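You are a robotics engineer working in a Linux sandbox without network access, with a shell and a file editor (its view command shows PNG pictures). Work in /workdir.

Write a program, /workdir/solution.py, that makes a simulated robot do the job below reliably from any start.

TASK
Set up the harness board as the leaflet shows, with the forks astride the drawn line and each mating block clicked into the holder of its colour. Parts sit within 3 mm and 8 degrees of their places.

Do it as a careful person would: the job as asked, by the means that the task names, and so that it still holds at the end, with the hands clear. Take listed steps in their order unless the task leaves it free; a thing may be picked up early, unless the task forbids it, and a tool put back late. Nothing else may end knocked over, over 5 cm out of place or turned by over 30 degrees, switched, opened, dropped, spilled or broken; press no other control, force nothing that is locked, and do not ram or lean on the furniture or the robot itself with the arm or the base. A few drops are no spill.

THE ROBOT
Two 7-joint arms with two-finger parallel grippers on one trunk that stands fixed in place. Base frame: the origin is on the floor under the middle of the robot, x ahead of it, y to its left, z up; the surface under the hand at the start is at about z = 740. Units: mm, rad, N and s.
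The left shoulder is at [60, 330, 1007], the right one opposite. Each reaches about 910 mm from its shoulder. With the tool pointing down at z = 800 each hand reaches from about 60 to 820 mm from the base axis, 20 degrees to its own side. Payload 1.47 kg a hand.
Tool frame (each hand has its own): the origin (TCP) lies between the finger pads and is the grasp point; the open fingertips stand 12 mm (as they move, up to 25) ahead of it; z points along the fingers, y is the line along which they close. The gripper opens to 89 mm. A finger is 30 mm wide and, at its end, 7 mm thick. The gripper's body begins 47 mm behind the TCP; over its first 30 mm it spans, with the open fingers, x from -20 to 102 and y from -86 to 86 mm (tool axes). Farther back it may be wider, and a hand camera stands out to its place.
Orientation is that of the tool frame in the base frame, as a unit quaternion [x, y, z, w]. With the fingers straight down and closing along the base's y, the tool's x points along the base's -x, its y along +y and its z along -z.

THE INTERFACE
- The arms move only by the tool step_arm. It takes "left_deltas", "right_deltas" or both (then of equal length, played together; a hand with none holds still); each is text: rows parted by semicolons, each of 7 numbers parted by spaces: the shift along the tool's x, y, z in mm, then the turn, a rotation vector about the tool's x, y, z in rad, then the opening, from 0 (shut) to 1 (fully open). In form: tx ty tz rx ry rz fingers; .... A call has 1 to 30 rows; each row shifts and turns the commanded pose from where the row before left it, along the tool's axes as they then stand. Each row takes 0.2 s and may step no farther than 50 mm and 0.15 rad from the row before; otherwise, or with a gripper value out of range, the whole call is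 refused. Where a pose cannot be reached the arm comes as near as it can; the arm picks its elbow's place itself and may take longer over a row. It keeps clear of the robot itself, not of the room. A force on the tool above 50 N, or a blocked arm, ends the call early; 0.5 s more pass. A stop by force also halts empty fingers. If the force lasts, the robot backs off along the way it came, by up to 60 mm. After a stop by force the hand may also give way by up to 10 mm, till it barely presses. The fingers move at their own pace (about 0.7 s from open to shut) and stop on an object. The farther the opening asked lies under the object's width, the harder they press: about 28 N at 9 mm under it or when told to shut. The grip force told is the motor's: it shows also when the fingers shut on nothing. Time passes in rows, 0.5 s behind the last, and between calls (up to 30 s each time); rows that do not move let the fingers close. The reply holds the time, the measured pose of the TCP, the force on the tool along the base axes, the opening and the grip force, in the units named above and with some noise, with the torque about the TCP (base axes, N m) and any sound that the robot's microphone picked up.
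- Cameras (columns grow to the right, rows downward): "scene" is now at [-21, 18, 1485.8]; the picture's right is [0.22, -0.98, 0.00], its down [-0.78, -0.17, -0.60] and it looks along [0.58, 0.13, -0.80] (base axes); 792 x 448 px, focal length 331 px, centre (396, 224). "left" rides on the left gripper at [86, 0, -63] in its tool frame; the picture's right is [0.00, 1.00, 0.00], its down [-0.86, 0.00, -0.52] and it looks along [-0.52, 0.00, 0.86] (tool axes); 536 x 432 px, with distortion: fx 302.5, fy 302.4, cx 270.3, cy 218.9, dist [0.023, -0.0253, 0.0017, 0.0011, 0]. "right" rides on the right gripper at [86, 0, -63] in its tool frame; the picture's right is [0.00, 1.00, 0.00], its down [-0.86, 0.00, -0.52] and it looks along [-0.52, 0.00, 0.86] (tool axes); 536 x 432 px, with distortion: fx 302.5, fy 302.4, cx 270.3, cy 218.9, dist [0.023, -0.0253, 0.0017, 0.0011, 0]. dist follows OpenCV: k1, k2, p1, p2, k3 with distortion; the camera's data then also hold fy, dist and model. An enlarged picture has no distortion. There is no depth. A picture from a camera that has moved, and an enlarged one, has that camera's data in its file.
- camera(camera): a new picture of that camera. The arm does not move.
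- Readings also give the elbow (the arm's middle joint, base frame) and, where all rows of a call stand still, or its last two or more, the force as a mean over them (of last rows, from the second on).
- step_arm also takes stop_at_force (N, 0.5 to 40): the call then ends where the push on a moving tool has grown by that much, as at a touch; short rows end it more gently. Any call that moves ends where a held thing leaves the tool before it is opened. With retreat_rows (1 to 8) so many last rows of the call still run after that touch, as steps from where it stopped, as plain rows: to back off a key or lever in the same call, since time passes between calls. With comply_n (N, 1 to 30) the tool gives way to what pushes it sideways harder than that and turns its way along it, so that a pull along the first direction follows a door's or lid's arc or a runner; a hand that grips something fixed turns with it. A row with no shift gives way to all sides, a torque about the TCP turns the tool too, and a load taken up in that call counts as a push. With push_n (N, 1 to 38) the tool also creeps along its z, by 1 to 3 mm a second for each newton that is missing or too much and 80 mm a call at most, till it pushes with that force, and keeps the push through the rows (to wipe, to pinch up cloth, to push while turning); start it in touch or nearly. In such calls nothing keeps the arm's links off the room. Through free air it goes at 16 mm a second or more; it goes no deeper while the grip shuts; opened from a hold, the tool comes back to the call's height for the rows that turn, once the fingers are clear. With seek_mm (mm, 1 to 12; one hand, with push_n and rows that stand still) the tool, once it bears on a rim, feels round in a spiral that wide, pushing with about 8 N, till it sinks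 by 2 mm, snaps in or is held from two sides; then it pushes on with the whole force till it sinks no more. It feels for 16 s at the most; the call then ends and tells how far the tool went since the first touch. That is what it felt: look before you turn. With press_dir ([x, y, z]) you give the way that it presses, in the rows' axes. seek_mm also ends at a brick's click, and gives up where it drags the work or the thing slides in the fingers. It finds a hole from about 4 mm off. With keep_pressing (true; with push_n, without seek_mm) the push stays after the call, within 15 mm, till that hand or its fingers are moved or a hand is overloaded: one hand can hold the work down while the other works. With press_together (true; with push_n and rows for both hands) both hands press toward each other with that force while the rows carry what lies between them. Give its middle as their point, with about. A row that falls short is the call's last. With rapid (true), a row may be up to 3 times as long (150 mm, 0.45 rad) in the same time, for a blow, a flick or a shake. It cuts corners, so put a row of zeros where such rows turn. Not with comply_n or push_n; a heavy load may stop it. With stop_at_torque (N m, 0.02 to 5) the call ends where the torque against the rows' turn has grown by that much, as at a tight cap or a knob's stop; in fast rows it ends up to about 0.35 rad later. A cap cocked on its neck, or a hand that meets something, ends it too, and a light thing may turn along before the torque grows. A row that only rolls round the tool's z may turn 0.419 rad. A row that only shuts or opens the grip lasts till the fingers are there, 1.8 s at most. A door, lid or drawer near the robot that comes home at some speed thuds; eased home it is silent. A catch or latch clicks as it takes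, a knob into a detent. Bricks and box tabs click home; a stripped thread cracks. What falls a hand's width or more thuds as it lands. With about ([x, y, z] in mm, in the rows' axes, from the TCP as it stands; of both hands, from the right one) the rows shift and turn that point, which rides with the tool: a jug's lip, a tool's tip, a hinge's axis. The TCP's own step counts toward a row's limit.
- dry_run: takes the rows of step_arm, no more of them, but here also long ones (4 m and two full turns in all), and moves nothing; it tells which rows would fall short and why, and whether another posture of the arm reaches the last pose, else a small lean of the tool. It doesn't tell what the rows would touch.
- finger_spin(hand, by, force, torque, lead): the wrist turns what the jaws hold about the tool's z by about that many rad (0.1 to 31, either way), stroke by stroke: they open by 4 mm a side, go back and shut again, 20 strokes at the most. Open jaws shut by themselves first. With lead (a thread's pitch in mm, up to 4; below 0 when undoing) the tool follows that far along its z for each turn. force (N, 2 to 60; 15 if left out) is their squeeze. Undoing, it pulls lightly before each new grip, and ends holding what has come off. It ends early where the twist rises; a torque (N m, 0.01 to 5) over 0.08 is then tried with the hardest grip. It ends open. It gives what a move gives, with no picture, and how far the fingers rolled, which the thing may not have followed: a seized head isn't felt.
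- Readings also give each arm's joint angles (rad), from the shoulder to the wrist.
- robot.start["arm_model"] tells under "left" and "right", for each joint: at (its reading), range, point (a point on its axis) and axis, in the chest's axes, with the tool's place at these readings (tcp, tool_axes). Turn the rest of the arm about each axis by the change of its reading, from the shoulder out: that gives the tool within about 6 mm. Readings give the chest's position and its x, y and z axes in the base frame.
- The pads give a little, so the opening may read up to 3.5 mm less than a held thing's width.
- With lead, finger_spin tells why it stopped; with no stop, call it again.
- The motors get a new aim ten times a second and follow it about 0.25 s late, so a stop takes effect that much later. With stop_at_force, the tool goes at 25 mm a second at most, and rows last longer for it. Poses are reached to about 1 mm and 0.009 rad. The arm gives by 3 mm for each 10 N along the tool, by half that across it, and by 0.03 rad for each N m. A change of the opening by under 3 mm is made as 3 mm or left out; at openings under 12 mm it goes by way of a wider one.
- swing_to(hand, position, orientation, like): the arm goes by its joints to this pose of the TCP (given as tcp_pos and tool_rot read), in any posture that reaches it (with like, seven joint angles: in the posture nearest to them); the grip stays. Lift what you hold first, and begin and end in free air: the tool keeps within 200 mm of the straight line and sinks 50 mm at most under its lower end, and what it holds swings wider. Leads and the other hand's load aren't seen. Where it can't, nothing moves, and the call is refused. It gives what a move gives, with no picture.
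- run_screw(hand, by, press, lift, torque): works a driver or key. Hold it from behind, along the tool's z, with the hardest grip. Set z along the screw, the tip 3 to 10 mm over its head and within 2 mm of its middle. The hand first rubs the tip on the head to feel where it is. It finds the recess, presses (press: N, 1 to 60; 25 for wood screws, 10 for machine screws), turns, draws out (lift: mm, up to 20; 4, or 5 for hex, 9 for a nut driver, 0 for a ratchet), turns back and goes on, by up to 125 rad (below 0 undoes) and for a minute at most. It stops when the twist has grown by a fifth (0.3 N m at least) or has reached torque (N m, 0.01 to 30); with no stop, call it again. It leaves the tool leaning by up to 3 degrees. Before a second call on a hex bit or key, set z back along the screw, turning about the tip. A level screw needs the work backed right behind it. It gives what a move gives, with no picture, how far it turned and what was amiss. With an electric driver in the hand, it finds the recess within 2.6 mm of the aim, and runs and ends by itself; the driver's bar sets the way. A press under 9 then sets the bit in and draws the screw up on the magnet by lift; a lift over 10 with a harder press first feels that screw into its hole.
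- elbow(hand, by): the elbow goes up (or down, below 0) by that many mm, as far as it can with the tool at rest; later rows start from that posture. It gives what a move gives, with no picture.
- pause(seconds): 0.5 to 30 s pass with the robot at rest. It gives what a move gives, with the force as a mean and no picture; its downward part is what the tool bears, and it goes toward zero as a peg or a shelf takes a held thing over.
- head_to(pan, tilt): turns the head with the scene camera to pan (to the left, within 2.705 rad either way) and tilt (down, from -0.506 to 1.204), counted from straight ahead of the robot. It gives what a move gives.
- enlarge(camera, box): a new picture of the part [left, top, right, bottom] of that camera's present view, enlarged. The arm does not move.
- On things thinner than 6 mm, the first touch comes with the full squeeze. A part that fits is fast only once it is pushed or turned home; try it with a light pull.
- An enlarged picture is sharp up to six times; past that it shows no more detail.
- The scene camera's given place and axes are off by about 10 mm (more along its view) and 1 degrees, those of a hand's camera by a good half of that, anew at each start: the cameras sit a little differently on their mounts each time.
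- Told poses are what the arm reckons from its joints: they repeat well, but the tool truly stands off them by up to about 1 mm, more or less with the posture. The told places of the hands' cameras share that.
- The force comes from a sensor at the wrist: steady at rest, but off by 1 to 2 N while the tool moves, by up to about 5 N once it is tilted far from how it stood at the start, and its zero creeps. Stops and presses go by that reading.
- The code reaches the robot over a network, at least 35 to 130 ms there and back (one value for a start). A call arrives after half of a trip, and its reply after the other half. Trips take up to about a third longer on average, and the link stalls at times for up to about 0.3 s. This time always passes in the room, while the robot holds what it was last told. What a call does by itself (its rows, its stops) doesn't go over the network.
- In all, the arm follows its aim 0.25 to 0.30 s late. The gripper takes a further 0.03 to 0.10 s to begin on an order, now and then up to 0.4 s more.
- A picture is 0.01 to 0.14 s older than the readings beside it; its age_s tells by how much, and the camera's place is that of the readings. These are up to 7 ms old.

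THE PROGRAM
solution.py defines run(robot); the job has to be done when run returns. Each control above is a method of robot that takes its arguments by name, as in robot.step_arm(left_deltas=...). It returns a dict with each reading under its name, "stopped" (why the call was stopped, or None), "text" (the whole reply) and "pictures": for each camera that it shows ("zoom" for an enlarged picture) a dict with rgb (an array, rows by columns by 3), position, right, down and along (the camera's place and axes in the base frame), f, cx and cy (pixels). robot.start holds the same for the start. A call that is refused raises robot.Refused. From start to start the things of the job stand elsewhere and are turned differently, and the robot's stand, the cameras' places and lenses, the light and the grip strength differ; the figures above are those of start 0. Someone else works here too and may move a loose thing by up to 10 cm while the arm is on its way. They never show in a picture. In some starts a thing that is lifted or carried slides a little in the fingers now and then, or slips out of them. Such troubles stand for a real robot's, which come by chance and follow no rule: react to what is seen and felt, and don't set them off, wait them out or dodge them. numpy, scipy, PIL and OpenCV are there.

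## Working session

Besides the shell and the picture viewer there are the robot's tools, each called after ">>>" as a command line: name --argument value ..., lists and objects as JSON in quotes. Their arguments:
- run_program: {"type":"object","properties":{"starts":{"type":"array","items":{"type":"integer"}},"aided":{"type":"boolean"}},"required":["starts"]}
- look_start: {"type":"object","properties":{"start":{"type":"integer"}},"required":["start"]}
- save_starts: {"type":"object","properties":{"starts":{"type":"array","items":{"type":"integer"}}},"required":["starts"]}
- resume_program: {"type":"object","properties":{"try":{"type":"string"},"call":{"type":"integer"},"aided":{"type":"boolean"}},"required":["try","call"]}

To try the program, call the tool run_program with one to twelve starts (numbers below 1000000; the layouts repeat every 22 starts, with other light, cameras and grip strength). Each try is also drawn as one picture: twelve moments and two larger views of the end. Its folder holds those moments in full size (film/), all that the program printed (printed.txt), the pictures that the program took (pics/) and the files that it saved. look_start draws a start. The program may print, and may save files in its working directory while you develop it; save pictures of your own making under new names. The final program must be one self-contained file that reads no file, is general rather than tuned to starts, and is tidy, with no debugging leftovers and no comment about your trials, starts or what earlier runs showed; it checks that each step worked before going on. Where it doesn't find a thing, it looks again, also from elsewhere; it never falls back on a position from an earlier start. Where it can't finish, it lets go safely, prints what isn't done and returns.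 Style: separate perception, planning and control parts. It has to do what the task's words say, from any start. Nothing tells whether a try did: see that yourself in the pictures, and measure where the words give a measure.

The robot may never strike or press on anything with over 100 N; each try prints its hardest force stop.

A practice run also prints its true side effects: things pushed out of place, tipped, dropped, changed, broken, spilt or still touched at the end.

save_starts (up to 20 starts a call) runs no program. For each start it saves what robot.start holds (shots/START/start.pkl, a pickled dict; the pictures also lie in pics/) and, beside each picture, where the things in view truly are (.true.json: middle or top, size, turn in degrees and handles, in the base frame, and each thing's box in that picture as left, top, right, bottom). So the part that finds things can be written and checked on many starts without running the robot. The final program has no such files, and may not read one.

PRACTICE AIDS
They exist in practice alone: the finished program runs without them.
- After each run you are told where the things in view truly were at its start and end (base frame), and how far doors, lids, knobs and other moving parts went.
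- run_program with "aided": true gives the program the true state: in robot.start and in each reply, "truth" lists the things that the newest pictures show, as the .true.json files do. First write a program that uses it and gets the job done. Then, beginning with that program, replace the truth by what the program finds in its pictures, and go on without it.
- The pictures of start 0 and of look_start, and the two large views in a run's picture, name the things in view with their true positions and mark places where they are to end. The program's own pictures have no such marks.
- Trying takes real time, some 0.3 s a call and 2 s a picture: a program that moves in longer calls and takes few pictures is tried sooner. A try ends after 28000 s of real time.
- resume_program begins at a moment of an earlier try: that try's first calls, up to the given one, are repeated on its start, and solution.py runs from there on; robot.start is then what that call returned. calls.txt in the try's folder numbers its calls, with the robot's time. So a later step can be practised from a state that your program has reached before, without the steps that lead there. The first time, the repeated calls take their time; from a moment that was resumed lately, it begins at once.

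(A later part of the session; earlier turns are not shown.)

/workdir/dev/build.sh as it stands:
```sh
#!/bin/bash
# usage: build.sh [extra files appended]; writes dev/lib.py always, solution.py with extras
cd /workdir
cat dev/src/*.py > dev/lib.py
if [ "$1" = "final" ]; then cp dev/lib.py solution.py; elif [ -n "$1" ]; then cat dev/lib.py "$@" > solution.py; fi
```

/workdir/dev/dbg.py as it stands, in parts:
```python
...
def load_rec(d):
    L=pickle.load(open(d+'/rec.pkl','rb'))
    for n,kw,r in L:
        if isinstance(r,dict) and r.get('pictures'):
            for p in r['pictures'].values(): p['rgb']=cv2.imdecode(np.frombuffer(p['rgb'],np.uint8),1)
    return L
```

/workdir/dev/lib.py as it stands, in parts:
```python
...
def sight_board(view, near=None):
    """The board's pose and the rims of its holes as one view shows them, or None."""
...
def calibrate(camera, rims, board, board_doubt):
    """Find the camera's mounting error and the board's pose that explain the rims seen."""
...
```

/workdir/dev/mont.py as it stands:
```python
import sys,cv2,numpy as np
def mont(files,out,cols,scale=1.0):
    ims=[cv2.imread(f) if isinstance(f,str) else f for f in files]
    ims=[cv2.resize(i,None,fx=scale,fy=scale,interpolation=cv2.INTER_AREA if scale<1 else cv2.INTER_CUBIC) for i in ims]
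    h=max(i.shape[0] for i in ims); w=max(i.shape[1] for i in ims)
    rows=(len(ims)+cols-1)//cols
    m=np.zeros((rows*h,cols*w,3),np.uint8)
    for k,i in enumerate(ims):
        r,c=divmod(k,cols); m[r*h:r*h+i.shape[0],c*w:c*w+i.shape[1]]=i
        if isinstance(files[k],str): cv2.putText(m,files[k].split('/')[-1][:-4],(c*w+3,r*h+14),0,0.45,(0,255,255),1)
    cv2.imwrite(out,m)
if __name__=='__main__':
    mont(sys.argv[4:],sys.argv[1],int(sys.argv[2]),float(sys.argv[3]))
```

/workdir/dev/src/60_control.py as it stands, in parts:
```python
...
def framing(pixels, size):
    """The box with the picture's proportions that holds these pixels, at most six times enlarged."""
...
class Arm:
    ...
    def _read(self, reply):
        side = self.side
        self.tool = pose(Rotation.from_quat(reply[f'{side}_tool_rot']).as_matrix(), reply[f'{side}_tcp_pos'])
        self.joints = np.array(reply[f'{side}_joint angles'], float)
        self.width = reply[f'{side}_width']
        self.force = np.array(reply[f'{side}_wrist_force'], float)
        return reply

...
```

```bash
cd /workdir; cat dev/src/22_board.py dev/src/26_map.py dev/src/40_space.py
```

```text
# ======================================================================
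# Perception: the board, and the cameras' calibration on it
# ======================================================================

BENCH = ((150, -760), (1060, 760))


def board_template(yaw, cell):
    """The board from above: wood against table around it, and the stripe."""
    grid = Grid((-200, -200), (200, 200), cell)
    x, y = BOARD_HALF

    def area(half_x, span_y):
        corners = apply(turn('z', yaw), box(half_x, span_y, 0))
        return fill_hulls(grid.size, [grid.pixels(corners)]).astype(np.float32)

    stripe = area(x, (-y, STRIPE_WIDTH - y))
    return 2 * area(x, y) - area(x + 14, y + 14) - stripe, 4 * stripe


def match_board(view, near=None):
    """Rough pose of the board from its outline and stripe, and how well it matches (up to 1)."""
    cell = 3.0
    if near is None:
        grid, yaws = Grid(*BENCH, cell), np.arange(0, 360, 3)
    else:
        grid = Grid(near[:2, 3] - 245, near[:2, 3] + 245, cell)
        yaws = np.degrees(np.arctan2(near[1, 0], near[0, 0])) + np.arange(-5, 6)
    labels = view.on_plane(view.labels, grid, BOARD_Z)
    wood = (labels == WOOD).astype(np.float32) - (labels == TABLE)
    red = (labels == RED).astype(np.float32)
    best = (-np.inf, None)
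    for yaw in yaws:
        body, stripe = board_template(yaw, cell)
        score = (cv2.matchTemplate(wood, body, cv2.TM_CCORR) + cv2.matchTemplate(red, stripe, cv2.TM_CCORR))
        row, column = np.unravel_index(score.argmax(), score.shape)
        share = score.max() / (np.abs(body).sum() + stripe.sum())
        if share > best[0]:
            best = (share, shift(*(grid.place(row, column) + 200), BOARD_Z) @ turn('z', yaw))
    return best[1], best[0]


def sight_board(view, near=None):
    """The board's pose and the rims of its holes as one view shows them, or None."""
    rough, share = match_board(view, near)
    if share < 0.3:
        return None
    fit = fit_shape(BOARD, WOOD, [view], rough, (10, 10, 12, 2, 2, 3), reach=9, noise=0.3)
    fit = fit_shape(BOARD, WOOD, [view], fit.pose, (10, 10, 12, 2, 2, 3), reach=2, noise=0.3)
    if fit.support < 0.45 or fit.seen < 250:
        return None
    return fit.pose, fit.edges[0].near(fit.pose, 0.8)


def calibrate(camera, rims, board, board_doubt):
    """Find the camera's mounting error and the board's pose that explain the rims seen."""
    doubt = np.r_[8, 8, 8, 1.2, 1.2, 1.2, board_doubt]

    def residuals(values):
        camera.correction = twist(values[:6])
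        where = board @ twist(values[6:])
        return np.concatenate([edges.misses(where) * 10 / np.sqrt(len(edges.points)) for edges in rims]
                              + [values / doubt])

    values = least_squares(residuals, np.zeros(12), x_scale=doubt).x
    camera.correction = twist(values[:6])
    return board @ twist(values[6:])


# ======================================================================
# Perception: what else stands on the bench
# ======================================================================

MAP = Grid(*BENCH, 2.0)
CEILING = 1100.0
WOOD_TOP = BOARD_Z + 1
NO_SIGHT, FOREIGN, TO_WOOD, TO_TABLE = range(4)


def ray_ends(view, parts):
    """For each pixel, what its ray ends on. Prints on a leaflet don't pass for wood or table."""
    ends = np.where(np.isin(view.labels, (UNSEEN, HAND)), NO_SIGHT, FOREIGN).astype(np.uint8)
    table = (view.labels == TABLE).astype(np.uint8)
    _, regions, stats, _ = cv2.connectedComponentsWithStats(cv2.morphologyEx(table, cv2.MORPH_OPEN, np.ones((2, 2))))
    table = ((stats[:, cv2.CC_STAT_AREA] > 120)[regions] & (regions > 0)).astype(np.uint8)
    wood = np.isin(view.labels, (WOOD, RED)).astype(np.uint8)
    count, regions = cv2.connectedComponents(cv2.morphologyEx(wood, cv2.MORPH_CLOSE, np.ones((5, 5))))
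    ring = cv2.dilate(regions.astype(np.float32), np.ones((7, 7))).astype(int) * (regions == 0)
    on_table = np.bincount(ring.ravel(), table.ravel(), count) > 0.3 * np.bincount(ring.ravel(), minlength=count)
    ends[on_table[regions] & (regions > 0)] = TO_WOOD
    for part in parts:
        covered = view.silhouette(part.kind.shape.pieces, part.pose).astype(np.uint8)
        spread = 3 + 2 * int(3 * view.f / np.linalg.norm(view.eye - part.pose[:3, 3]))
        ends[cv2.dilate(covered, np.ones((spread, spread))) > 0] = NO_SIGHT
    ends[table > 0] = TO_TABLE
    return ends


def map_heights(views, parts=()):
    """An upper bound on the height of everything but the given parts, and where bare table is.

    Space that a view sees through to the table or to a wooden top is empty.
    """
    ends = [ray_ends(view, parts) for view in views]
    flat = np.array([view.on_plane(end, MAP, TABLE_Z) for view, end in zip(views, ends)])
    bare = (flat == TO_TABLE).any(0)
    outline = fill_hulls(MAP.size, [np.argwhere(cv2.erode(bare.astype(np.uint8), np.ones((15, 15))))[:, ::-1]])
    on_table = cv2.dilate(outline, np.ones((11, 11))) > 0
    under_parts = np.zeros(MAP.size, np.uint8)
    for part in parts:
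        under_parts |= fill_hulls(MAP.size, [MAP.pixels(apply(part.pose, part.kind.shape.corners))])
    under_parts = cv2.dilate(under_parts, np.ones((9, 9))) > 0
    bare |= under_parts & ~(flat == TO_WOOD).any(0)
    heights = np.where(bare, TABLE_Z, CEILING).astype(np.float32)
    for z in np.r_[np.arange(TABLE_Z + 5, WOOD_TOP - 3, 5), np.arange(WOOD_TOP, 810, 6), np.arange(815, CEILING, 20)]:
        needed = TO_WOOD if z >= WOOD_TOP else TO_TABLE
        empty = np.any([view.on_plane(end, MAP, z) >= needed for view, end in zip(views, ends)], axis=0)
        heights[empty & (heights > z)] = z
    heights[under_parts] = np.minimum(heights[under_parts], WOOD_TOP)
    heights = cv2.morphologyEx(cv2.medianBlur(heights, 3), cv2.MORPH_CLOSE, np.ones((3, 3)))
    far_edge = np.where(on_table.any(0), MAP.size[0] - on_table[::-1].argmax(0), MAP.size[0])
    before_wall = np.arange(MAP.size[0])[:, None] < far_edge - 10
    heights[~on_table & before_wall] = TABLE_Z + 10
    return heights, on_table


# ======================================================================
# Planning: free space, postures and routes
# ======================================================================

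class Space:
    """Sideways distance to the nearest obstacle, for points at any height."""
    LEVELS = np.r_[np.arange(TABLE_Z, 830, 2), np.arange(830, CEILING + 1, 15)]

    def __init__(self, heights, solids=()):
        self.heights = heights.copy()
        for shape, where in solids:
            for piece in shape.pieces:
                corners = apply(where, piece)
                covered = fill_hulls(MAP.size, [MAP.pixels(corners)]) > 0
                self.heights[covered] = np.maximum(self.heights[covered], corners[:, 2].max())
        layers, count = [np.zeros(MAP.size, np.uint8)], -1
        for z in self.LEVELS:
            free = (self.heights <= z).astype(np.uint8)
            if free.sum() == count:
                layers.append(layers[-1])
                continue
            count = free.sum()
            cells = np.minimum(cv2.distanceTransform(free, cv2.DIST_L2, 5), 120)
            layers.append((np.maximum(cells - 0.5, 0) * MAP.cell).astype(np.uint8))
        self.layers = np.array(layers)
        self.layer_at = np.searchsorted(self.LEVELS, TABLE_Z - 1 + np.arange(CEILING - TABLE_Z + 3), 'right')

    def room(self, points, headroom=0.0):
        """Distance from each point to anything that reaches within headroom of its height."""
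        height = (points[..., 2] - (headroom + TABLE_Z - 1)).astype(np.int32)
        return self.layers[(self.layer_at[np.clip(height, 0, len(self.layer_at) - 1)], *MAP.index(points))]

    def clearance(self, poses, points, headroom):
        """Least room around a cloud of points, at each of the poses."""
        poses, points = poses.astype(np.float32), points.astype(np.float32)
        return np.concatenate([self.room(apply(poses[i:i + 400], points), headroom).min(1)
                               for i in range(0, len(poses), 400)] + [np.zeros(0)])

    def arm_is_clear(self, elbows, wrists):
        forearm = elbows[:, None] + np.linspace(0, 1, 6)[:, None] * (wrists - elbows)[:, None]
        return self.room(forearm, 70).min(1) > 60


def strain(joints, swivel):
    """How awkward postures are: 0 is easy, inf is out of the question."""
    margin = np.minimum(joints - JOINT_LOW, JOINT_HIGH - joints)
    q1, q3, q4, q5, q6 = (joints[..., i] for i in (0, 2, 3, 4, 5))
    cost = (2.5 * (1 - swivel) + 0.15 * q5 ** 2 + 0.05 * (q1 ** 2 + q3 ** 2)
            + (np.clip(0.4 - margin, 0, None) ** 2).sum(-1) * 15
            + np.clip(1.25 - q4, 0, None) ** 2 * 6 + np.clip(q4 - 2.5, 0, None) ** 2 * 15
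            + np.clip(0.3 - q6, 0, None) ** 2 + np.clip(q6 - 2.0, 0, None) ** 2 * 5)
    allowed = ((margin.min(-1) > 0.12) & (swivel > -0.1) & (q4 > 0.72) & (q4 < 2.85)
               & (np.abs(q5) < 2.3) & (q6 > -0.9) & (q6 < 2.5))
    return np.where(allowed, cost, np.inf)


def best_postures(side, tools, space, like=None, samples=72):
    """The easiest posture for each tool pose (near like, if given) and its cost."""
    spins = np.linspace(JOINT_LOW[6] + 0.125, JOINT_HIGH[6] - 0.125, samples)
    postures, costs = np.zeros((len(tools), 7)), np.full(len(tools), np.inf)
    wrists = tools[:, :3, 3] - WRIST_TO_TOOL[2] * tools[:, :3, 2]
    within = np.flatnonzero(np.linalg.norm(wrists - SHOULDER[side], axis=1) < 720)
    for index in np.array_split(within, len(within) // 300 + 1) if len(within) else ():
        joints, swivel = solve_arm(side, tools[index], spins)
        cost = strain(joints, swivel)
        liking = 0 if like is None else np.nan_to_num(3 * ((joints - like) ** 2).sum(-1))
        best = (np.arange(len(index)), (cost + liking).argmin(1))
        postures[index], costs[index] = joints[best], cost[best]
    found = np.flatnonzero(np.isfinite(costs))
    if len(found):
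        costs[found[~space.arm_is_clear(*forward(side, postures[found])[1:])]] = np.inf
    return postures, costs


def posture_for(side, tool, space, like=None):
    postures, costs = best_postures(side, tool[None], space, like, samples=360)
    return postures[0] if np.isfinite(costs[0]) else None


def plan_route(side, start, goal, cloud, space):
    """Postures to pass on the way from start to goal, in a detour over the obstacles if need be."""
    def drawn_in(joints, share):
        wrist = forward(side, joints)[2][0] - SHOULDER[side]
        bearing = np.arctan2(wrist[1], wrist[0]) * MIRROR[side][0]
        return joints + share * (np.array([bearing, -0.55, 0, 2.1, 0, 1.6, joints[6]]) - joints)

    def margin(route):
        path = np.vstack([np.linspace(a, b, int(np.abs(b - a).max() / 0.035) + 2)
                          for a, b in zip(route, route[1:])])
        tools, elbows, wrists = forward(side, path)
        away = np.minimum(*(np.abs(path - end).max(1) for end in (start, goal)))
        wanted = np.clip(2 + 80 * away, 0, 18)
        blocked = ~space.arm_is_clear(elbows, wrists) & (away > 0.1)
        return (space.clearance(tools, cloud, 10) - wanted - 30 * blocked).min()

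    routes = [[start, goal]]
    for share, inset in ((0.12, 0.3), (0.25, 0.2), (0.25, 0.0), (0.5, 0.1), (0.5, 0.0), (1.0, 0.0)):
        vias = [drawn_in(start + t * (goal - start), share) for t in (inset, 1 - inset)]
        routes.append([start, *vias, goal])
    margins = []
    for route in routes:
        margins.append(margin(route))
        if margins[-1] >= 0:
            return route
    return routes[int(np.argmax(margins))] if max(margins) > -8 else None


def in_hops(side, route):
    """A route cut into hops so short that the tool stays near a straight line in each."""
    hops = []
    for a, b in zip(route, route[1:]):
        for count in range(1, 12):
            tools = forward(side, np.linspace(a, b, 2 * count + 1))[0][:, :3, 3]
            bulge = np.linalg.norm(tools[1::2] - (tools[:-1:2] + tools[2::2]) / 2, axis=1).max()
            if bulge < 45 and (np.abs(b - a) / count < (1.1, 1.1, 1.1, 1.1, 1.1, 1.1, 2.6)).all():
                break
        hops += list(np.linspace(a, b, count + 1)[1:])
    return hops


def plan_viewpoint(side, mount, target, distance, heading, tilt, space, width=FULL_OPENING):
    """A tool pose from which the hand's camera looks at target about as wished, or None."""
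    tools, wishes = [], []
    for swing, lift, farther in product((0, 25, -25, 50, -50), (0, 15, -15, 30), (0, 50, 110)):
        tool = tool_pose((0, 0, 0), heading + swing, tilt + lift)
        spot = apply(tool @ mount, np.array([[0, -0.12, 1]]) * (distance + farther))[0]
        tools.append(shift(*(target - spot)) @ tool)
        wishes.append(abs(swing) / 25 + abs(lift) / 20 + farther / 40)
    tools = np.array(tools)
    costs = best_postures(side, tools, space)[1] + wishes
    costs[space.clearance(tools, gripper_points(round(width)), 25) < 25] = np.inf
    return tools[costs.argmin()] if np.isfinite(costs.min()) else None


def bearing(side, point):
    """Heading from a shoulder to a point."""
    x, y = point[:2] - SHOULDER[side][:2]
    return np.degrees(np.arctan2(y, x))
```

```bash
cd /workdir; cat dev/src/60_control.py dev/e6.py dev/rec.py dev/dbg.py
```

```text
# ======================================================================
# Control: the arms and the cameras
# ======================================================================

class Setback(Exception):
    """A step didn't work out; the job looks again and carries on."""


class Head:
    SIZE = (792, 448)

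    def __init__(self, robot):
        self.robot = robot
        self.camera = Camera('scene')
        self.wide = None

    def turn_to(self, pan, tilt):
        self.robot.head_to(pan=pan, tilt=tilt)

    def look(self):
        self.wide = View(self.camera, self.robot.camera(camera='scene')['pictures']['scene'])
        return self.wide

    def look_closely(self, points):
        """An enlarged picture of the region around some points."""
        frame = framing(self.wide.project(points)[0], self.SIZE)
        return View(self.camera, self.robot.enlarge(camera='scene', box=frame)['pictures']['zoom'])


def framing(pixels, size):
    """The box with the picture's proportions that holds these pixels, at most six times enlarged."""
    size = np.array(size, float)
    low, high = np.clip(pixels.min(0), 0, size), np.clip(pixels.max(0), 0, size)
    half = size * np.clip(((high - low) / size).max(), 1 / 6, 1) / 2
    centre = np.clip((low + high) / 2, half, size - half)
    return [int(round(v)) for v in np.r_[centre - half, centre + half]]


class Arm:
    SIZE = (536, 432)

    def __init__(self, robot, side):
        self.robot, self.side = robot, side
        self.camera = Camera(side)
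        self.opening = FULL_OPENING
        self._read(robot.start)
        self.wide = View(self.camera, robot.start['pictures'][side], self.tool, self.width)

    def _read(self, reply):
        side = self.side
        self.tool = pose(Rotation.from_quat(reply[f'{side}_tool_rot']).as_matrix(), reply[f'{side}_tcp_pos'])
        self.joints = np.array(reply[f'{side}_joint angles'], float)
        self.width = reply[f'{side}_width']
        self.force = np.array(reply[f'{side}_wrist_force'], float)
        return reply

    def look(self):
        reply = self._read(self.robot.camera(camera=self.side))
        self.wide = View(self.camera, reply['pictures'][self.side], self.tool, self.width)
        return self.wide

    def look_closely(self, points):
        """An enlarged picture of the region around some points."""
        local = apply(inverse(self.tool @ self.camera.mount @ self.camera.correction), points)
        pixels = local[:, :2] / local[:, 2:] * self.wide.f + self.wide.matrix[:2, 2]
        reply = self._read(self.robot.enlarge(camera=self.side, box=framing(pixels, self.SIZE)))
        return View(self.camera, reply['pictures']['zoom'], self.tool, self.width)

    def _play(self, rows, **options):
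        """Run rows of shifts and turns; tells whether they were stopped."""
        lines = [' '.join(f'{v:.5f}' for v in (*row, self.opening / FULL_OPENING)) for row in rows]
        for first in range(0, len(lines), 30):
            text = {f'{self.side}_deltas': ';'.join(lines[first:first + 30])}
            if self._read(self.robot.step_arm(**text, **options))['stopped']:
                return True
        return False

    def _rows_to(self, target, step):
        change = inverse(self.tool) @ target
        spin = Rotation.from_matrix(change[:3, :3]).as_rotvec()
        count = int(max(1, np.ceil(np.linalg.norm(change[:3, 3]) / step), np.ceil(np.linalg.norm(spin) / 0.1)))
        return [np.r_[Rotation.from_rotvec(-spin * i / count).apply(change[:3, 3]), spin] / count
                for i in range(count)]

    def move(self, target, step=25.0, **options):
        """Go in a straight line; tells whether something stopped the move."""
        return self._play(self._rows_to(target, step), **options)

    def set_opening(self, width):
        self.opening = float(np.clip(width, 0, FULL_OPENING))
        self._play([np.zeros(6)])

    def swing(self, joints, tool=None):
        """Go by the joints to a nearby posture."""
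        tool = forward(self.side, joints)[0][0] if tool is None else tool
        try:
            reply = self.robot.swing_to(hand=self.side, position=tool[:3, 3].tolist(), like=joints.tolist(),
                                        orientation=Rotation.from_matrix(tool[:3, :3]).as_quat().tolist())
        except self.robot.Refused as refusal:
            raise Setback(f'the {self.side} arm cannot get there ({refusal})') from None
        return bool(self._read(reply)['stopped'])

    def travel(self, target, space, like=None, load=np.zeros((0, 3))):
        """Go to a tool pose around the obstacles; load holds the points of a carried part."""
        goal = posture_for(self.side, target, space, like)
        cloud = np.vstack([gripper_points(round(self.width)), load])
        route = None if goal is None else plan_route(self.side, self.joints, goal, cloud, space)
        if route is None:
            raise Setback(f'the {self.side} arm has no free way')
        hops = in_hops(self.side, route)
        for joints in hops:
            if self.swing(joints, target if joints is hops[-1] else None):
                raise Setback(f'the {self.side} arm was stopped on its way')
        distance, angle = apart(self.tool, target)
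        if distance > 8 or angle > 4:
            raise Setback(f'the {self.side} arm fell short')


def run(robot):
    head = Head(robot); arms = {s: Arm(robot, s) for s in SIDES}
    space = Space(np.full(MAP.size, 900, np.float32))
    park = {s: tool_pose((230, 520 * SIGN[s], 1080), 60 * SIGN[s] * 0) for s in SIDES}
    for s in SIDES: arms[s].travel(park[s], space)
    head.turn_to(0.0, 0.92)
    wide = head.look()
    rough, share = match_board(wide)
    v = head.look_closely(apply(rough, box(190, 150, 0)))
    board, rims = sight_board(v, rough)
    calibrate(head.camera, [rims], board, (0.1,) * 6) if False else None
    views = [wide] + [head.look_closely(box((250, 950), y, (740, 800))) for y in ((-620, 20), (-20, 620))]
    heights, on_table = map_heights(views)
    space = Space(heights)
    centre = rough[:3, 3]
    for s in SIDES:
        arm = arms[s]; g = SIGN[s]; b = bearing(s, centre)
        wishes = [(np.array([450., 300 * g, 740]), 430, -10 * g, 10), (np.array([760., 330 * g, 740]), 400, 20 * g, 10),
                  (np.array([620., 330 * g, 740]), 420, 80 * g, 5),
                  (centre, 260, b + 70 * g, 10), (centre, 300, b, -5), (centre, 260, b - 70 * g, 10), (centre, 280, b - 130 * g, 25),
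                  (np.array([600., 280 * g, 740]), 420, -90 * g, 5)]
        for target, distance, heading, tilt in wishes:
            tool = plan_viewpoint(s, arm.camera.mount, target, distance, heading, tilt, space)
            if tool is None: print('no viewpoint', s, target, heading); continue
            try: arm.travel(tool, space)
            except Setback as e: print(e, target, heading); continue
            arm.look()
        arm.travel(park[s], space)


# ---------------- development wrapper (not part of the final program) ----------------
import pickle as _pk, time as _tm, traceback as _tb
np.set_printoptions(precision=2, suppress=True, linewidth=170)
class _Rec:
    def __init__(s, robot):
        s._r = robot; s.start = robot.start; s.Refused = robot.Refused; s.log = [('start', {}, s._strip(robot.start))]; s.t = 0
    def _strip(s, r):
        r = dict(r)
        if r.get('pictures'):
            r['pictures'] = {k: {**v, 'rgb': cv2.imencode('.png', np.ascontiguousarray(v['rgb']), [cv2.IMWRITE_PNG_COMPRESSION, 1])[1].tobytes()} for k, v in r['pictures'].items()}
        return r
    def __getattr__(s, name):
        def call(**kw):
            t = _tm.time()
            try: r = getattr(s._r, name)(**kw)
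            except s.Refused as e:
                s.log.append((name, kw, str(e))); raise
            s.t += _tm.time() - t
            s.log.append((name, kw, s._strip(r))); return r
        return call
_run = run
def run(robot):
    rec = _Rec(robot); t = _tm.time()
    globals()['REC'] = rec
    try: _run(rec)
    except Exception: print(_tb.format_exc()[-1500:])
    finally:
        _pk.dump(rec.log, open('rec.pkl', 'wb'))
        print('calls', len(rec.log), 'real', round(_tm.time() - t), 'in robot', round(rec.t))
import sys,pickle,json,time,glob
sys.path.insert(0,'/workdir/dev')
from lib import *
from mont import mont
np.set_printoptions(precision=2,suppress=True,linewidth=170)
PAL=np.array([[0,0,0],[128,0,128],[60,110,70],[60,120,190],[0,0,255],[0,255,0],[255,60,0],[0,255,255],[60,60,60],[230,230,230],[255,255,0]],np.uint8)
def bgr(v,gam=0.8): return (255*(np.clip(v.image[...,::-1],0,255)/255.)**gam).astype('uint8').copy()
def lab(v): return PAL[v.labels]
def draw(v,shape,T,fit=None,im=None,col=(255,255,255),k=1):
    if im is None: im=cv2.resize(bgr(v),None,fx=k,fy=k,interpolation=cv2.INTER_CUBIC)
    eye=apply(inverse(T),v.eye[None])[0];s=eye-shape.points
    fa,fb=(shape.face_a*s).sum(1)>0,(shape.face_b*s).sum(1)>0
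    c=(fa!=fb)|(fa&fb&(shape.sharp|shape.rim));P=shape.points[c]
    px,d=v.project(P,T);ok=(shape.first_hit(eye,P+0.2*shape.outward[c])>1-1/d)|shape.rim[c]
    for u in px[ok]:
        u=np.rint((u+.5)*k-.5).astype(int)
        if 0<=u[0]<im.shape[1] and 0<=u[1]<im.shape[0]: cv2.circle(im,tuple(int(a) for a in u),1,col,-1)
    if fit is not None:
        for e in fit.edges:
            if e.view is v:
                px,_=v.project(e.points,T);m=e.misses(T)*e.scale
                for u,n,mm,o in zip(px,e.normals,m,e.outline):
                    w=np.rint((u+n*mm+.5)*k-.5).astype(int);cv2.circle(im,tuple(int(a) for a in w),1,(255,0,255) if o else (255,200,0),-1)
    return im
def vec(T): return np.r_[T[:3,3],Rotation.from_matrix(T[:3,:3]).as_rotvec(degrees=True)]
def yaw_of(T): return np.degrees(np.arctan2(T[1,0],T[0,0]))
def load_rec(d):
    L=pickle.load(open(d+'/rec.pkl','rb'))
    for n,kw,r in L:
        if isinstance(r,dict) and r.get('pictures'):
            for p in r['pictures'].values(): p['rgb']=cv2.imdecode(np.frombuffer(p['rgb'],np.uint8),1)
    return L
```

View /workdir/start0/pics/000_scene.png

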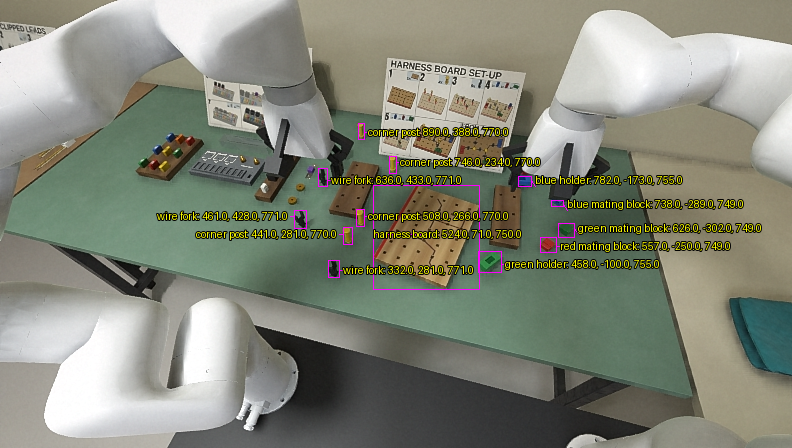

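```bash
cd /workdir; cat dev/layouts.txt | head -70; ls runs runs/012_start39; cat shots/0/pics/000_scene.true.json | head -c 2500
```

```text
== 0 [366.4, 282.5, 1086.5] [443.6, -132.5, 1059.9] [0.218, 0.929] [ -21.    18.  1485.8] [0.0, 0.1, 1007.0]
    harness board [524.0, 71.0, 750.0] [292.0, 204.0, 20.0] 169.0 0
    wire fork [714.0, 413.0, 771.0] [26.0, 16.0, 62.0] 70.0 0
    wire fork [461.0, 428.0, 771.0] [26.0, 16.0, 62.0] 162.0 0
    wire fork [636.0, 433.0, 771.0] [26.0, 16.0, 62.0] 2.0 0
    wire fork [332.0, 281.0, 771.0] [26.0, 16.0, 62.0] 0.0 0
    wire fork [771.0, 409.0, 771.0] [26.0, 16.0, 62.0] 12.0 0
    corner post [441.0, 281.0, 770.0] [20.0, 20.0, 61.0] -82.0 0
    corner post [890.0, 388.0, 770.0] [20.0, 20.0, 61.0] 47.0 0
    corner post [746.0, 234.0, 770.0] [20.0, 20.0, 61.0] -166.0 0
    corner post [508.0, 266.0, 770.0] [20.0, 20.0, 61.0] -112.0 0
    green holder [458.0, -100.0, 755.0] [56.0, 26.0, 30.0] 141.0 0
    red holder [846.0, -183.0, 755.0] [56.0, 26.0, 30.0] -164.0 0
    blue holder [782.0, -173.0, 755.0] [56.0, 26.0, 30.0] 98.0 0
    green mating block [626.0, -302.0, 749.0] [28.0, 18.0, 30.0] -32.0 90
    red mating block [557.0, -250.0, 749.0] [28.0, 18.0, 30.0] 56.0 90
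    blue mating block [738.0, -289.0, 749.0] [28.0, 18.0, 30.0] -126.0 90
== 1 [383.9, 76.4, 1066.4] [467.6, -382.2, 983.7] [-0.236, 1.0] [ -26.4  -18.1 1480. ] [0.2, -0.1, 1006.9]
    harness board [525.0, -101.0, 750.0] [292.0, 204.0, 20.0] 1.0 0
    wire fork [516.0, 62.0, 747.0] [26.0, 16.0, 62.0] -26.0 93
    wire fork [440.0, 174.0, 771.0] [26.0, 16.0, 62.0] 96.0 0
    wire fork [731.0, 58.0, 771.0] [26.0, 16.0, 62.0] 175.0 0
    wire fork [424.0, 79.0, 771.0] [26.0, 16.0, 62.0] 15.0 0
    wire fork [518.0, 305.0, 771.0] [26.0, 16.0, 62.0] 85.0 0
    corner post [275.0, 51.0, 770.0] [20.0, 20.0, 61.0] 124.0 0
    corner post [771.0, 187.0, 770.0] [20.0, 20.0, 61.0] 145.0 0
    corner post [641.0, 259.0, 770.0] [20.0, 20.0, 61.0] 23.0 0
    corner post [377.0, 37.0, 770.0] [20.0, 20.0, 61.0] -117.0 0
    green holder [798.0, -403.0, 755.0] [56.0, 26.0, 30.0] 29.0 0
    red holder [562.0, -506.0, 755.0] [56.0, 26.0, 30.0] 141.0 0
    blue holder [421.0, -277.0, 755.0] [56.0, 26.0, 30.0] -65.0 0
    green mating block [432.0, -357.0, 749.0] [28.0, 18.0, 30.0] 0.0 90
    red mating block [673.0, -358.0, 749.0] [28.0, 18.0, 30.0] 175.0 90
    blue mating block [547.0, -424.0, 749.0] [28.0, 18.0, 30.0] 27.0 90
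== 2 [438.6, 350.4, 1058.7] [523.7, -96.2, 1017.0] [0.115, 0.949] [ -21.1    9.3 1484.1] [-0.0, 0.0, 1007.0]
    harness board [604.0, 75.0, 750.0] [292.0, 204.0, 20.0] -92.0 0
    wire fork [373.0, 393.0, 771.0] [26.0, 16.0, 62.0] -3.0 0
    wire fork [438.0, 100.0, 771.0] [26.0, 16.0, 62.0] 101.0 0
    wire fork [738.0, 332.0, 771.0] [26.0, 16.0, 62.0] 168.0 0
    wire fork [356.0, 214.0, 771.0] [26.0, 16.0, 62.0] -30.0 0
    wire fork [692.0, 269.0, 771.0] [26.0, 16.0, 62.0] 62.0 0
    corner post [636.0, 417.0, 770.0] [20.0, 20.0, 61.0] 102.0 0
    corner post [744.0, 229.0, 770.0] [20.0, 20.0, 61.0] -25.0 0
    corner post [448.0, 175.0, 770.0] [20.0, 20.0, 61.0] 137.0 0
    corner post [520.0, 455.0, 770.0] [20.0, 20.0, 61.0] -120.0 0
    green holder [765.0, -187.0, 758.0] [56.0, 26.0, 30.0] -43.0 10
    red holder [425.0, -47.0, 755.0] [56.0, 26.0, 30.0] -114.0 0
    blue holder [372.0, 59.0, 755.0] [56.0, 26.0, 30.0] -18.0 0
    green mating block [304.0, -56.0, 749.0] [28.0, 18.0, 30.0] 129.0 90
    red mating block [431.0, -122.0, 749.0] [28.0, 18.0, 30.0] 39.0 90
    blue mating block [690.0, -276.0, 749.0] [28.0, 18.0, 30.0] -100.0 90
== 3 [485.1, 89.2, 986.7] [421.0, -192.4, 1045.0] [-0.148, 0.949] [ -21.4  -12.1 1484.2] [0.1, 0.2, 1007.0]
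    harness board [587.0, -60.0, 750.0] [292.0, 204.0, 20.0] -90.0 0
    wire fork [412.0, 32.0, 771.0] [26.0, 16.0, 62.0] -5.0 0
    wire fork [309.0, -55.0, 771.0] [26.0, 16.0, 62.0] 127.0 0
    wire fork [417.0, -76.0, 771.0] [26.0, 16.0, 62.0] -176.0 0
    wire fork [730.0, -98.0, 771.0] [26.0, 16.0, 62.0] 103.0 0
    wire fork [673.0, 283.0, 771.0] [26.0, 16.0, 62.0] -89.0 0
    corner post [354.0, 171.0, 770.0] [20.0, 20.0, 61.0] -116.0 0
    corner post [611.0, 246.0, 770.0] [20.0, 20.0, 61.0] 40.0 0
    corner post [513.0, 270.0, 770.0] [20.0, 20.0, 61.0] -76.0 0
    corner post [743.0, 54.0, 770.0] [20.0, 20.0, 61.0] -158.0 0
    green holder [784.0, -335.0, 755.0] [56.0, 26.0, 30.0] -67.0 0
    red holder [516.0, -385.0, 753.0] [56.0, 26.0, 30.0] -176.0 90
    blue holder [362.0, -360.0, 753.0] [56.0, 26.0, 30.0] 128.0 90
    green mating block [727.0, -168.0, 749.0] [28.0, 18.0, 30.0] 28.0 90
    red mating block [598.0, -408.0, 749.0] [28.0, 18.0, 30.0] 33.0 90
    blue mating block [401.0, -132.0, 749.0] [28.0, 18.0, 30.0] -48.0 90
== 4 [443.7, 251.6, 1036.1] [445.1, -126.3, 1011.9] [0.016, 0.935] [-1.9600e+01  1.3000e+00  1.4852e+03] [-0.0, -0.1, 1007.0]
    harness board [488.0, 66.0, 750.0] [292.0, 204.0, 20.0] -1.0 0
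runs:
003_start0
004_start1
004_start2
004_start6
005_start0
006_start0
007_start0
008_start0
009_start0
010_start0
011_start0
012_start22
012_start39

runs/012_start39:
calls.txt
film
film.png
pics
printed.txt
rec.pkl
solution.py
{"time_s": 0.0, "things": [{"name": "harness board", "centre": [524.0, 71.0, 750.0], "size": [292.0, 204.0, 20.0], "yaw": 169.0, "tilt": 0, "foot_top_z": [740.0, 760.0], "box": [373, 185, 479, 289]}, {"name": "wire fork", "centre": [714.0, 413.0, 771.0], "size": [26.0, 16.0, 62.0], "yaw": 70.0, "tilt": 0, "foot_top_z": [740.0, 802.0]}, {"name": "wire fork", "centre": [461.0, 428.0, 771.0], "size": [26.0, 16.0, 62.0], "yaw": 162.0, "tilt": 0, "foot_top_z": [740.0, 802.0], "box": [294, 210, 306, 228]}, {"name": "wire fork", "centre": [636.0, 433.0, 771.0], "size": [26.0, 16.0, 62.0], "yaw": 2.0, "tilt": 0, "foot_top_z": [740.0, 802.0], "box": [318, 168, 327, 186]}, {"name": "wire fork", "centre": [332.0, 281.0, 771.0], "size": [26.0, 16.0, 62.0], "yaw": 0.0, "tilt": 0, "foot_top_z": [740.0, 802.0], "box": [328, 260, 339, 277]}, {"name": "wire fork", "centre": [771.0, 409.0, 771.0], "size": [26.0, 16.0, 62.0], "yaw": 12.0, "tilt": 0, "foot_top_z": [740.0, 802.0]}, {"name": "corner post", "centre": [441.0, 281.0, 770.0], "size": [20.0, 20.0, 61.0], "yaw": -82.0, "tilt": 0, "foot_top_z": [740.0, 801.0], "box": [343, 227, 352, 244]}, {"name": "corner post", "centre": [890.0, 388.0, 770.0], "size": [20.0, 20.0, 61.0], "yaw": 47.0, "tilt": 0, "foot_top_z": [740.0, 801.0], "box": [358, 123, 364, 139]}, {"name": "corner post", "centre": [746.0, 234.0, 770.0], "size": [20.0, 20.0, 61.0], "yaw": -166.0, "tilt": 0, "foot_top_z": [740.0, 801.0], "box": [389, 156, 396, 173]}, {"name": "corner post", "centre": [508.0, 266.0, 770.0], "size": [20.0, 20.0, 61.0],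 "yaw": -112.0, "tilt": 0, "foot_top_z": [740.0, 801.0], "box": [356, 209, 364, 226]}, {"name": "green holder", "centre": [458.0, -100.0, 755.0], "size": [56.0, 26.0, 30.0], "yaw": 141.0, "tilt": 0, "foot_top_z": [740.0, 770.0], "box": [478, 251, 501, 272]}, {"name": "red holder", "centre": [846.0, -183.0, 755.0], "size": [56.0, 26.0, 30.0], "yaw": -164.0, "tilt": 0, "foot_top_z": [740.0, 770.0]}, {"name": "blue holder", "centre": [782.0, -173.0, 755.0], "size": [56.0, 26.0, 30.0], "yaw": 98.0, "tilt": 0, "foot_top_z": [740.0, 770.0], "box": [518, 176, 531, 186]}, {"name": "green mating block", "centre": [626.0, -302.0, 749.0], "size": [28.0, 18.0, 30.0], "yaw": -32.0, "tilt": 90, "foot_top_z": [740.0, 758.0], "box": [558, 223, 574, 237]}, {"name": "red mating block", "centre": [557.0, -250.0, 749.0], "size": [28.0, 18.0, 30.0], "yaw": 56.0, "tilt": 90, "foot_top_z": [740.0, 758.0], "box": [540, 237, 556, 252]}, {"na
```

```bash
cd /workdir; python - <<'E'
import re
p='dev/src/60_control.py'; s=open(p).read()
s=s.replace("reply = self._read(self.robot.camera(camera=self.side))","reply = self.robot.camera(camera=self.side)")
s=s.replace("reply = self._read(self.robot.enlarge(camera=self.side, box=framing(pixels, self.SIZE)))","reply = self.robot.enlarge(camera=self.side, box=framing(pixels, self.SIZE))")
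open(p,'w').write(s)
p='dev/e6.py'; s=open(p).read()
s=s.replace("""    board, rims = sight_board(v, rough)
    calibrate(head.camera, [rims], board, (0.1,) * 6) if False else None
""","")
open(p,'w').write(s)
E
dev/build.sh dev/e6.py dev/rec.py; cat runs/012_start22/calls.txt | head -20; cat runs/012_start22/printed.txt | tail -8
```

```text
1 3.8 s swing_to
2 7.4 s swing_to
3 11.0 s swing_to
4 14.6 s swing_to
5 15.7 s head_to
6 15.8 s camera
7 16.2 s enlarge
8 16.4 s enlarge
9 16.5 s enlarge
10 18.5 s swing_to
11 18.6 s camera
  File "solution.py", line 980, in look
    reply = self._read(self.robot.camera(camera=self.side))
  File "solution.py", line 973, in _read
    self.tool = pose(Rotation.from_quat(reply[f'{side}_tool_rot']).as_matrix(), reply[f'{side}_tcp_pos'])
                                        ~~~~~^^^^^^^^^^^^^^^^^^^^
KeyError: 'left_tool_rot'

calls 12 real 19 in robot 18
```

>>> run_program --starts '[22,39]' --aided true

```text
start 22: the program ran to its end; ended at 85 s after 54 calls; force stops 0; side effects: none; picture: runs/013_start22/film.png
truly, at the start (base frame, mm): harness board middle [524.0, 71.0, 750.0], turned 169.0 degrees; wire fork middle [714.0, 413.0, 771.0], turned 70.0 degrees; wire fork middle [461.0, 428.0, 771.0], turned 162.0 degrees; wire fork middle [636.0, 433.0, 771.0], turned 2.0 degrees; wire fork middle [332.0, 281.0, 771.0], turned 0.0 degrees; wire fork middle [771.0, 409.0, 771.0], turned 12.0 degrees; corner post middle [441.0, 281.0, 770.0], turned -82.0 degrees; corner post middle [890.0, 388.0, 770.0], turned 47.0 degrees; corner post middle [746.0, 234.0, 770.0], turned -166.0 degrees; corner post middle [508.0, 266.0, 770.0], turned -112.0 degrees; green holder middle [458.0, -100.0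, 755.0], turned 141.0 degrees; red holder middle [846.0, -183.0, 755.0], turned -164.0 degrees; blue holder middle [782.0, -173.0, 755.0], turned 98.0 degrees; green mating block middle [626.0, -302.0, 749.0], turned -32.0 degrees; red mating block middle [557.0, -250.0, 749.0], turned 56.0 degrees; blue mating block middle [738.0, -289.0, 749.0], turned -126.0 degrees
truly, at the end (base frame, mm): harness board middle [524.0, 71.0, 750.0], turned 169.0 degrees; wire fork middle [714.0, 413.0, 771.0], turned 70.0 degrees; wire fork middle [461.0, 428.0, 771.0], turned 162.0 degrees; wire fork middle [636.0, 433.0, 771.0], turned 2.0 degrees; wire fork middle [332.0, 281.0, 771.0], turned 0.0 degrees; wire fork middle [771.0, 409.0, 771.0], turned 12.0 degrees; corner post middle [441.0, 281.0, 770.0], turned -82.0 degrees; corner post middle [890.0, 388.0, 770.0], turned 47.0 degrees; corner post middle [746.0, 234.0, 770.0], turned -166.0 degrees; corner post middle [508.0, 266.0, 770.0], turned -112.0 degrees; green holder middle [458.0, -100.0, 755.0], turned 141.0 degrees; red holder middle [846.0, -183.0, 755.0], turned -164.0 degrees; blue holder middle [782.0, -173.0, 755.0], turned 98.0 degrees; green mating block middle [626.0, -302.0, 749.0], turned -32.0 degrees; red mating block middle [557.0, -250.0, 749.0], turned 56.0 degrees; blue mating block middle [738.0, -289.0, 749.0], turned -126.0 degrees
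calls 55 real 69 in robot 68

start 39: the program ran to its end; ended at 82 s after 54 calls; force stops 0; side effects: none; picture: runs/013_start39/film.png
truly, at the start (base frame, mm): harness board middle [687.0, 90.0, 750.0], turned -90.0 degrees; wire fork middle [464.0, 332.0, 771.0], turned -69.0 degrees; wire fork middle [865.0, 432.0, 771.0], turned 157.0 degrees; wire fork middle [471.0, 226.0, 771.0], turned 129.0 degrees; wire fork middle [745.0, 443.0, 771.0], turned 15.0 degrees; wire fork middle [541.0, 398.0, 771.0], turned -114.0 degrees; corner post middle [713.0, 403.0, 750.0], turned 3.0 degrees; corner post middle [552.0, 216.0, 770.0], turned 39.0 degrees; corner post middle [845.0, 343.0, 770.0], turned 7.0 degrees; corner post middle [830.0, 112.0, 770.0], turned -91.0 degrees; green holder middle [500.0, 141.0, 755.0], turned 174.0 degrees; red holder middle [720.0, -233.0, 755.0], turned 12.0 degrees; blue holder middle [516.0, 28.0, 755.0], turned 145.0 degrees; green mating block middle [526.0, -87.0, 749.0], turned -131.0 degrees; red mating block middle [552.0, -282.0, 749.0], turned 36.0 degrees; blue mating block middle [459.0, -126.0, 749.0], turned -31.0 degrees
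truly, at the end (base frame, mm): harness board middle [687.0, 90.0, 750.0], turned -90.0 degrees; wire fork middle [464.0, 332.0, 771.0], turned -69.0 degrees; wire fork middle [865.0, 432.0, 771.0], turned 157.0 degrees; wire fork middle [471.0, 226.0, 771.0], turned 129.0 degrees; wire fork middle [745.0, 443.0, 771.0], turned 15.0 degrees; wire fork middle [541.0, 398.0, 771.0], turned -114.0 degrees; corner post middle [713.0, 403.0, 750.0], turned 3.0 degrees; corner post middle [552.0, 216.0, 770.0], turned 39.0 degrees; corner post middle [845.0, 343.0, 770.0], turned 7.0 degrees; corner post middle [830.0, 112.0, 770.0], turned -91.0 degrees; green holder middle [500.0, 141.0, 755.0], turned 174.0 degrees; red holder middle [720.0, -233.0, 755.0], turned 12.0 degrees; blue holder middle [516.0, 28.0, 755.0], turned 145.0 degrees; green mating block middle [526.0, -87.0, 749.0], turned -131.0 degrees; red mating block middle [552.0, -282.0, 749.0], turned 36.0 degrees; blue mating block middle [459.0, -126.0, 749.0], turned -31.0 degrees
calls 55 real 69 in robot 68
```

```bash
cd /workdir; cat > dev/t.py <<'E'
from dbg import *
L=load_rec('runs/013_start39')
ims=[]
for n,kw,r in L[1:]:
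    if isinstance(r,dict) and r.get('pictures'):
        for k,p in r['pictures'].items():
            if n in('camera','enlarge'): ims.append(cv2.resize(p['rgb'][...,::-1],(536,432)) if p['rgb'].shape[1]!=536 else p['rgb'][...,::-1]); print(n,kw.get('camera'),np.round(p['position']),np.round(p['along'],2))
mont(ims[4:],'dev/a.png',4,0.75)
mont(ims[:4],'dev/b.png',2,1)
E
python dev/t.py; cat runs/013_start39/printed.txt; cat runs/013_start39/calls.txt | tr '\n' ';'
```

```text
camera scene [ -18.    0. 1486.] [ 0.6  0.  -0.8]
enlarge scene [ -18.    0. 1486.] [ 0.6  0.  -0.8]
enlarge scene [ -18.    0. 1486.] [ 0.6  0.  -0.8]
enlarge scene [ -18.    0. 1486.] [ 0.6  0.  -0.8]
camera left [ 345.  319. 1160.] [ 0.35 -0.06 -0.93]
camera left [ 575.  264. 1091.] [ 0.56  0.2  -0.81]
camera left [ 596.  193. 1139.] [ 0.07  0.44 -0.9 ]
camera left [ 606.   37. 1014.] [ 0.25  0.27 -0.93]
camera left [ 513.  142. 1024.] [ 0.55 -0.23 -0.81]
camera left [ 653.  151. 1014.] [-0.01 -0.36 -0.93]
camera left [ 647.   84. 1042.] [-0.09 -0.05 -0.99]
camera left [ 600.  422. 1140.] [ 0.   -0.44 -0.9 ]
camera right [ 344. -318. 1160.] [ 0.35  0.06 -0.93]
camera right [ 574. -262. 1092.] [ 0.55 -0.2  -0.81]
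camera right [ 597. -192. 1139.] [ 0.07 -0.44 -0.9 ]
camera right [523. 109. 988.] [ 0.58 -0.11 -0.81]
camera right [ 576.  -44. 1023.] [ 0.3   0.51 -0.81]
camera right [627. -42. 988.] [ 0.11  0.58 -0.81]
camera right [ 646.   85. 1042.] [-0.1   0.03 -0.99]
camera right [ 599. -420. 1139.] [-0.    0.44 -0.9 ]
calls 55 real 69 in robot 68
1 3.9 s swing_to;2 7.5 s swing_to;3 10.2 s swing_to;4 12.8 s swing_to;5 15.4 s swing_to;6 16.5 s head_to;7 16.6 s camera;8 17.0 s enlarge;9 17.1 s enlarge;10 17.2 s enlarge;11 19.4 s swing_to;12 19.5 s camera;13 22.4 s swing_to;14 25.2 s swing_to;15 28.0 s swing_to;16 28.1 s camera;17 30.1 s swing_to;18 30.1 s camera;19 31.7 s swing_to;20 31.7 s camera;21 33.2 s swing_to;22 34.7 s swing_to;23 34.7 s camera;24 38.3 s swing_to;25 41.8 s swing_to;26 41.9 s camera;27 43.5 s swing_to;28 43.5 s camera;29 45.2 s swing_to;30 45.3 s camera;31 47.5 s swing_to;32 48.9 s swing_to;33 50.9 s swing_to;34 50.9 s camera;35 53.8 s swing_to;36 56.7 s swing_to;37 59.5 s swing_to;38 59.6 s camera;39 61.5 s swing_to;40 61.6 s camera;41 63.2 s swing_to;42 63.3 s camera;43 66.9 s swing_to;44 70.5 s swing_to;45 70.5 s camera;46 71.8 s swing_to;47 71.9 s camera;48 73.9 s swing_to;49 74.0 s camera;50 76.1 s swing_to;51 78.2 s swing_to;52 78.3 s camera;53 79.8 s swing_to;54 82.0 s swing_to;
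```

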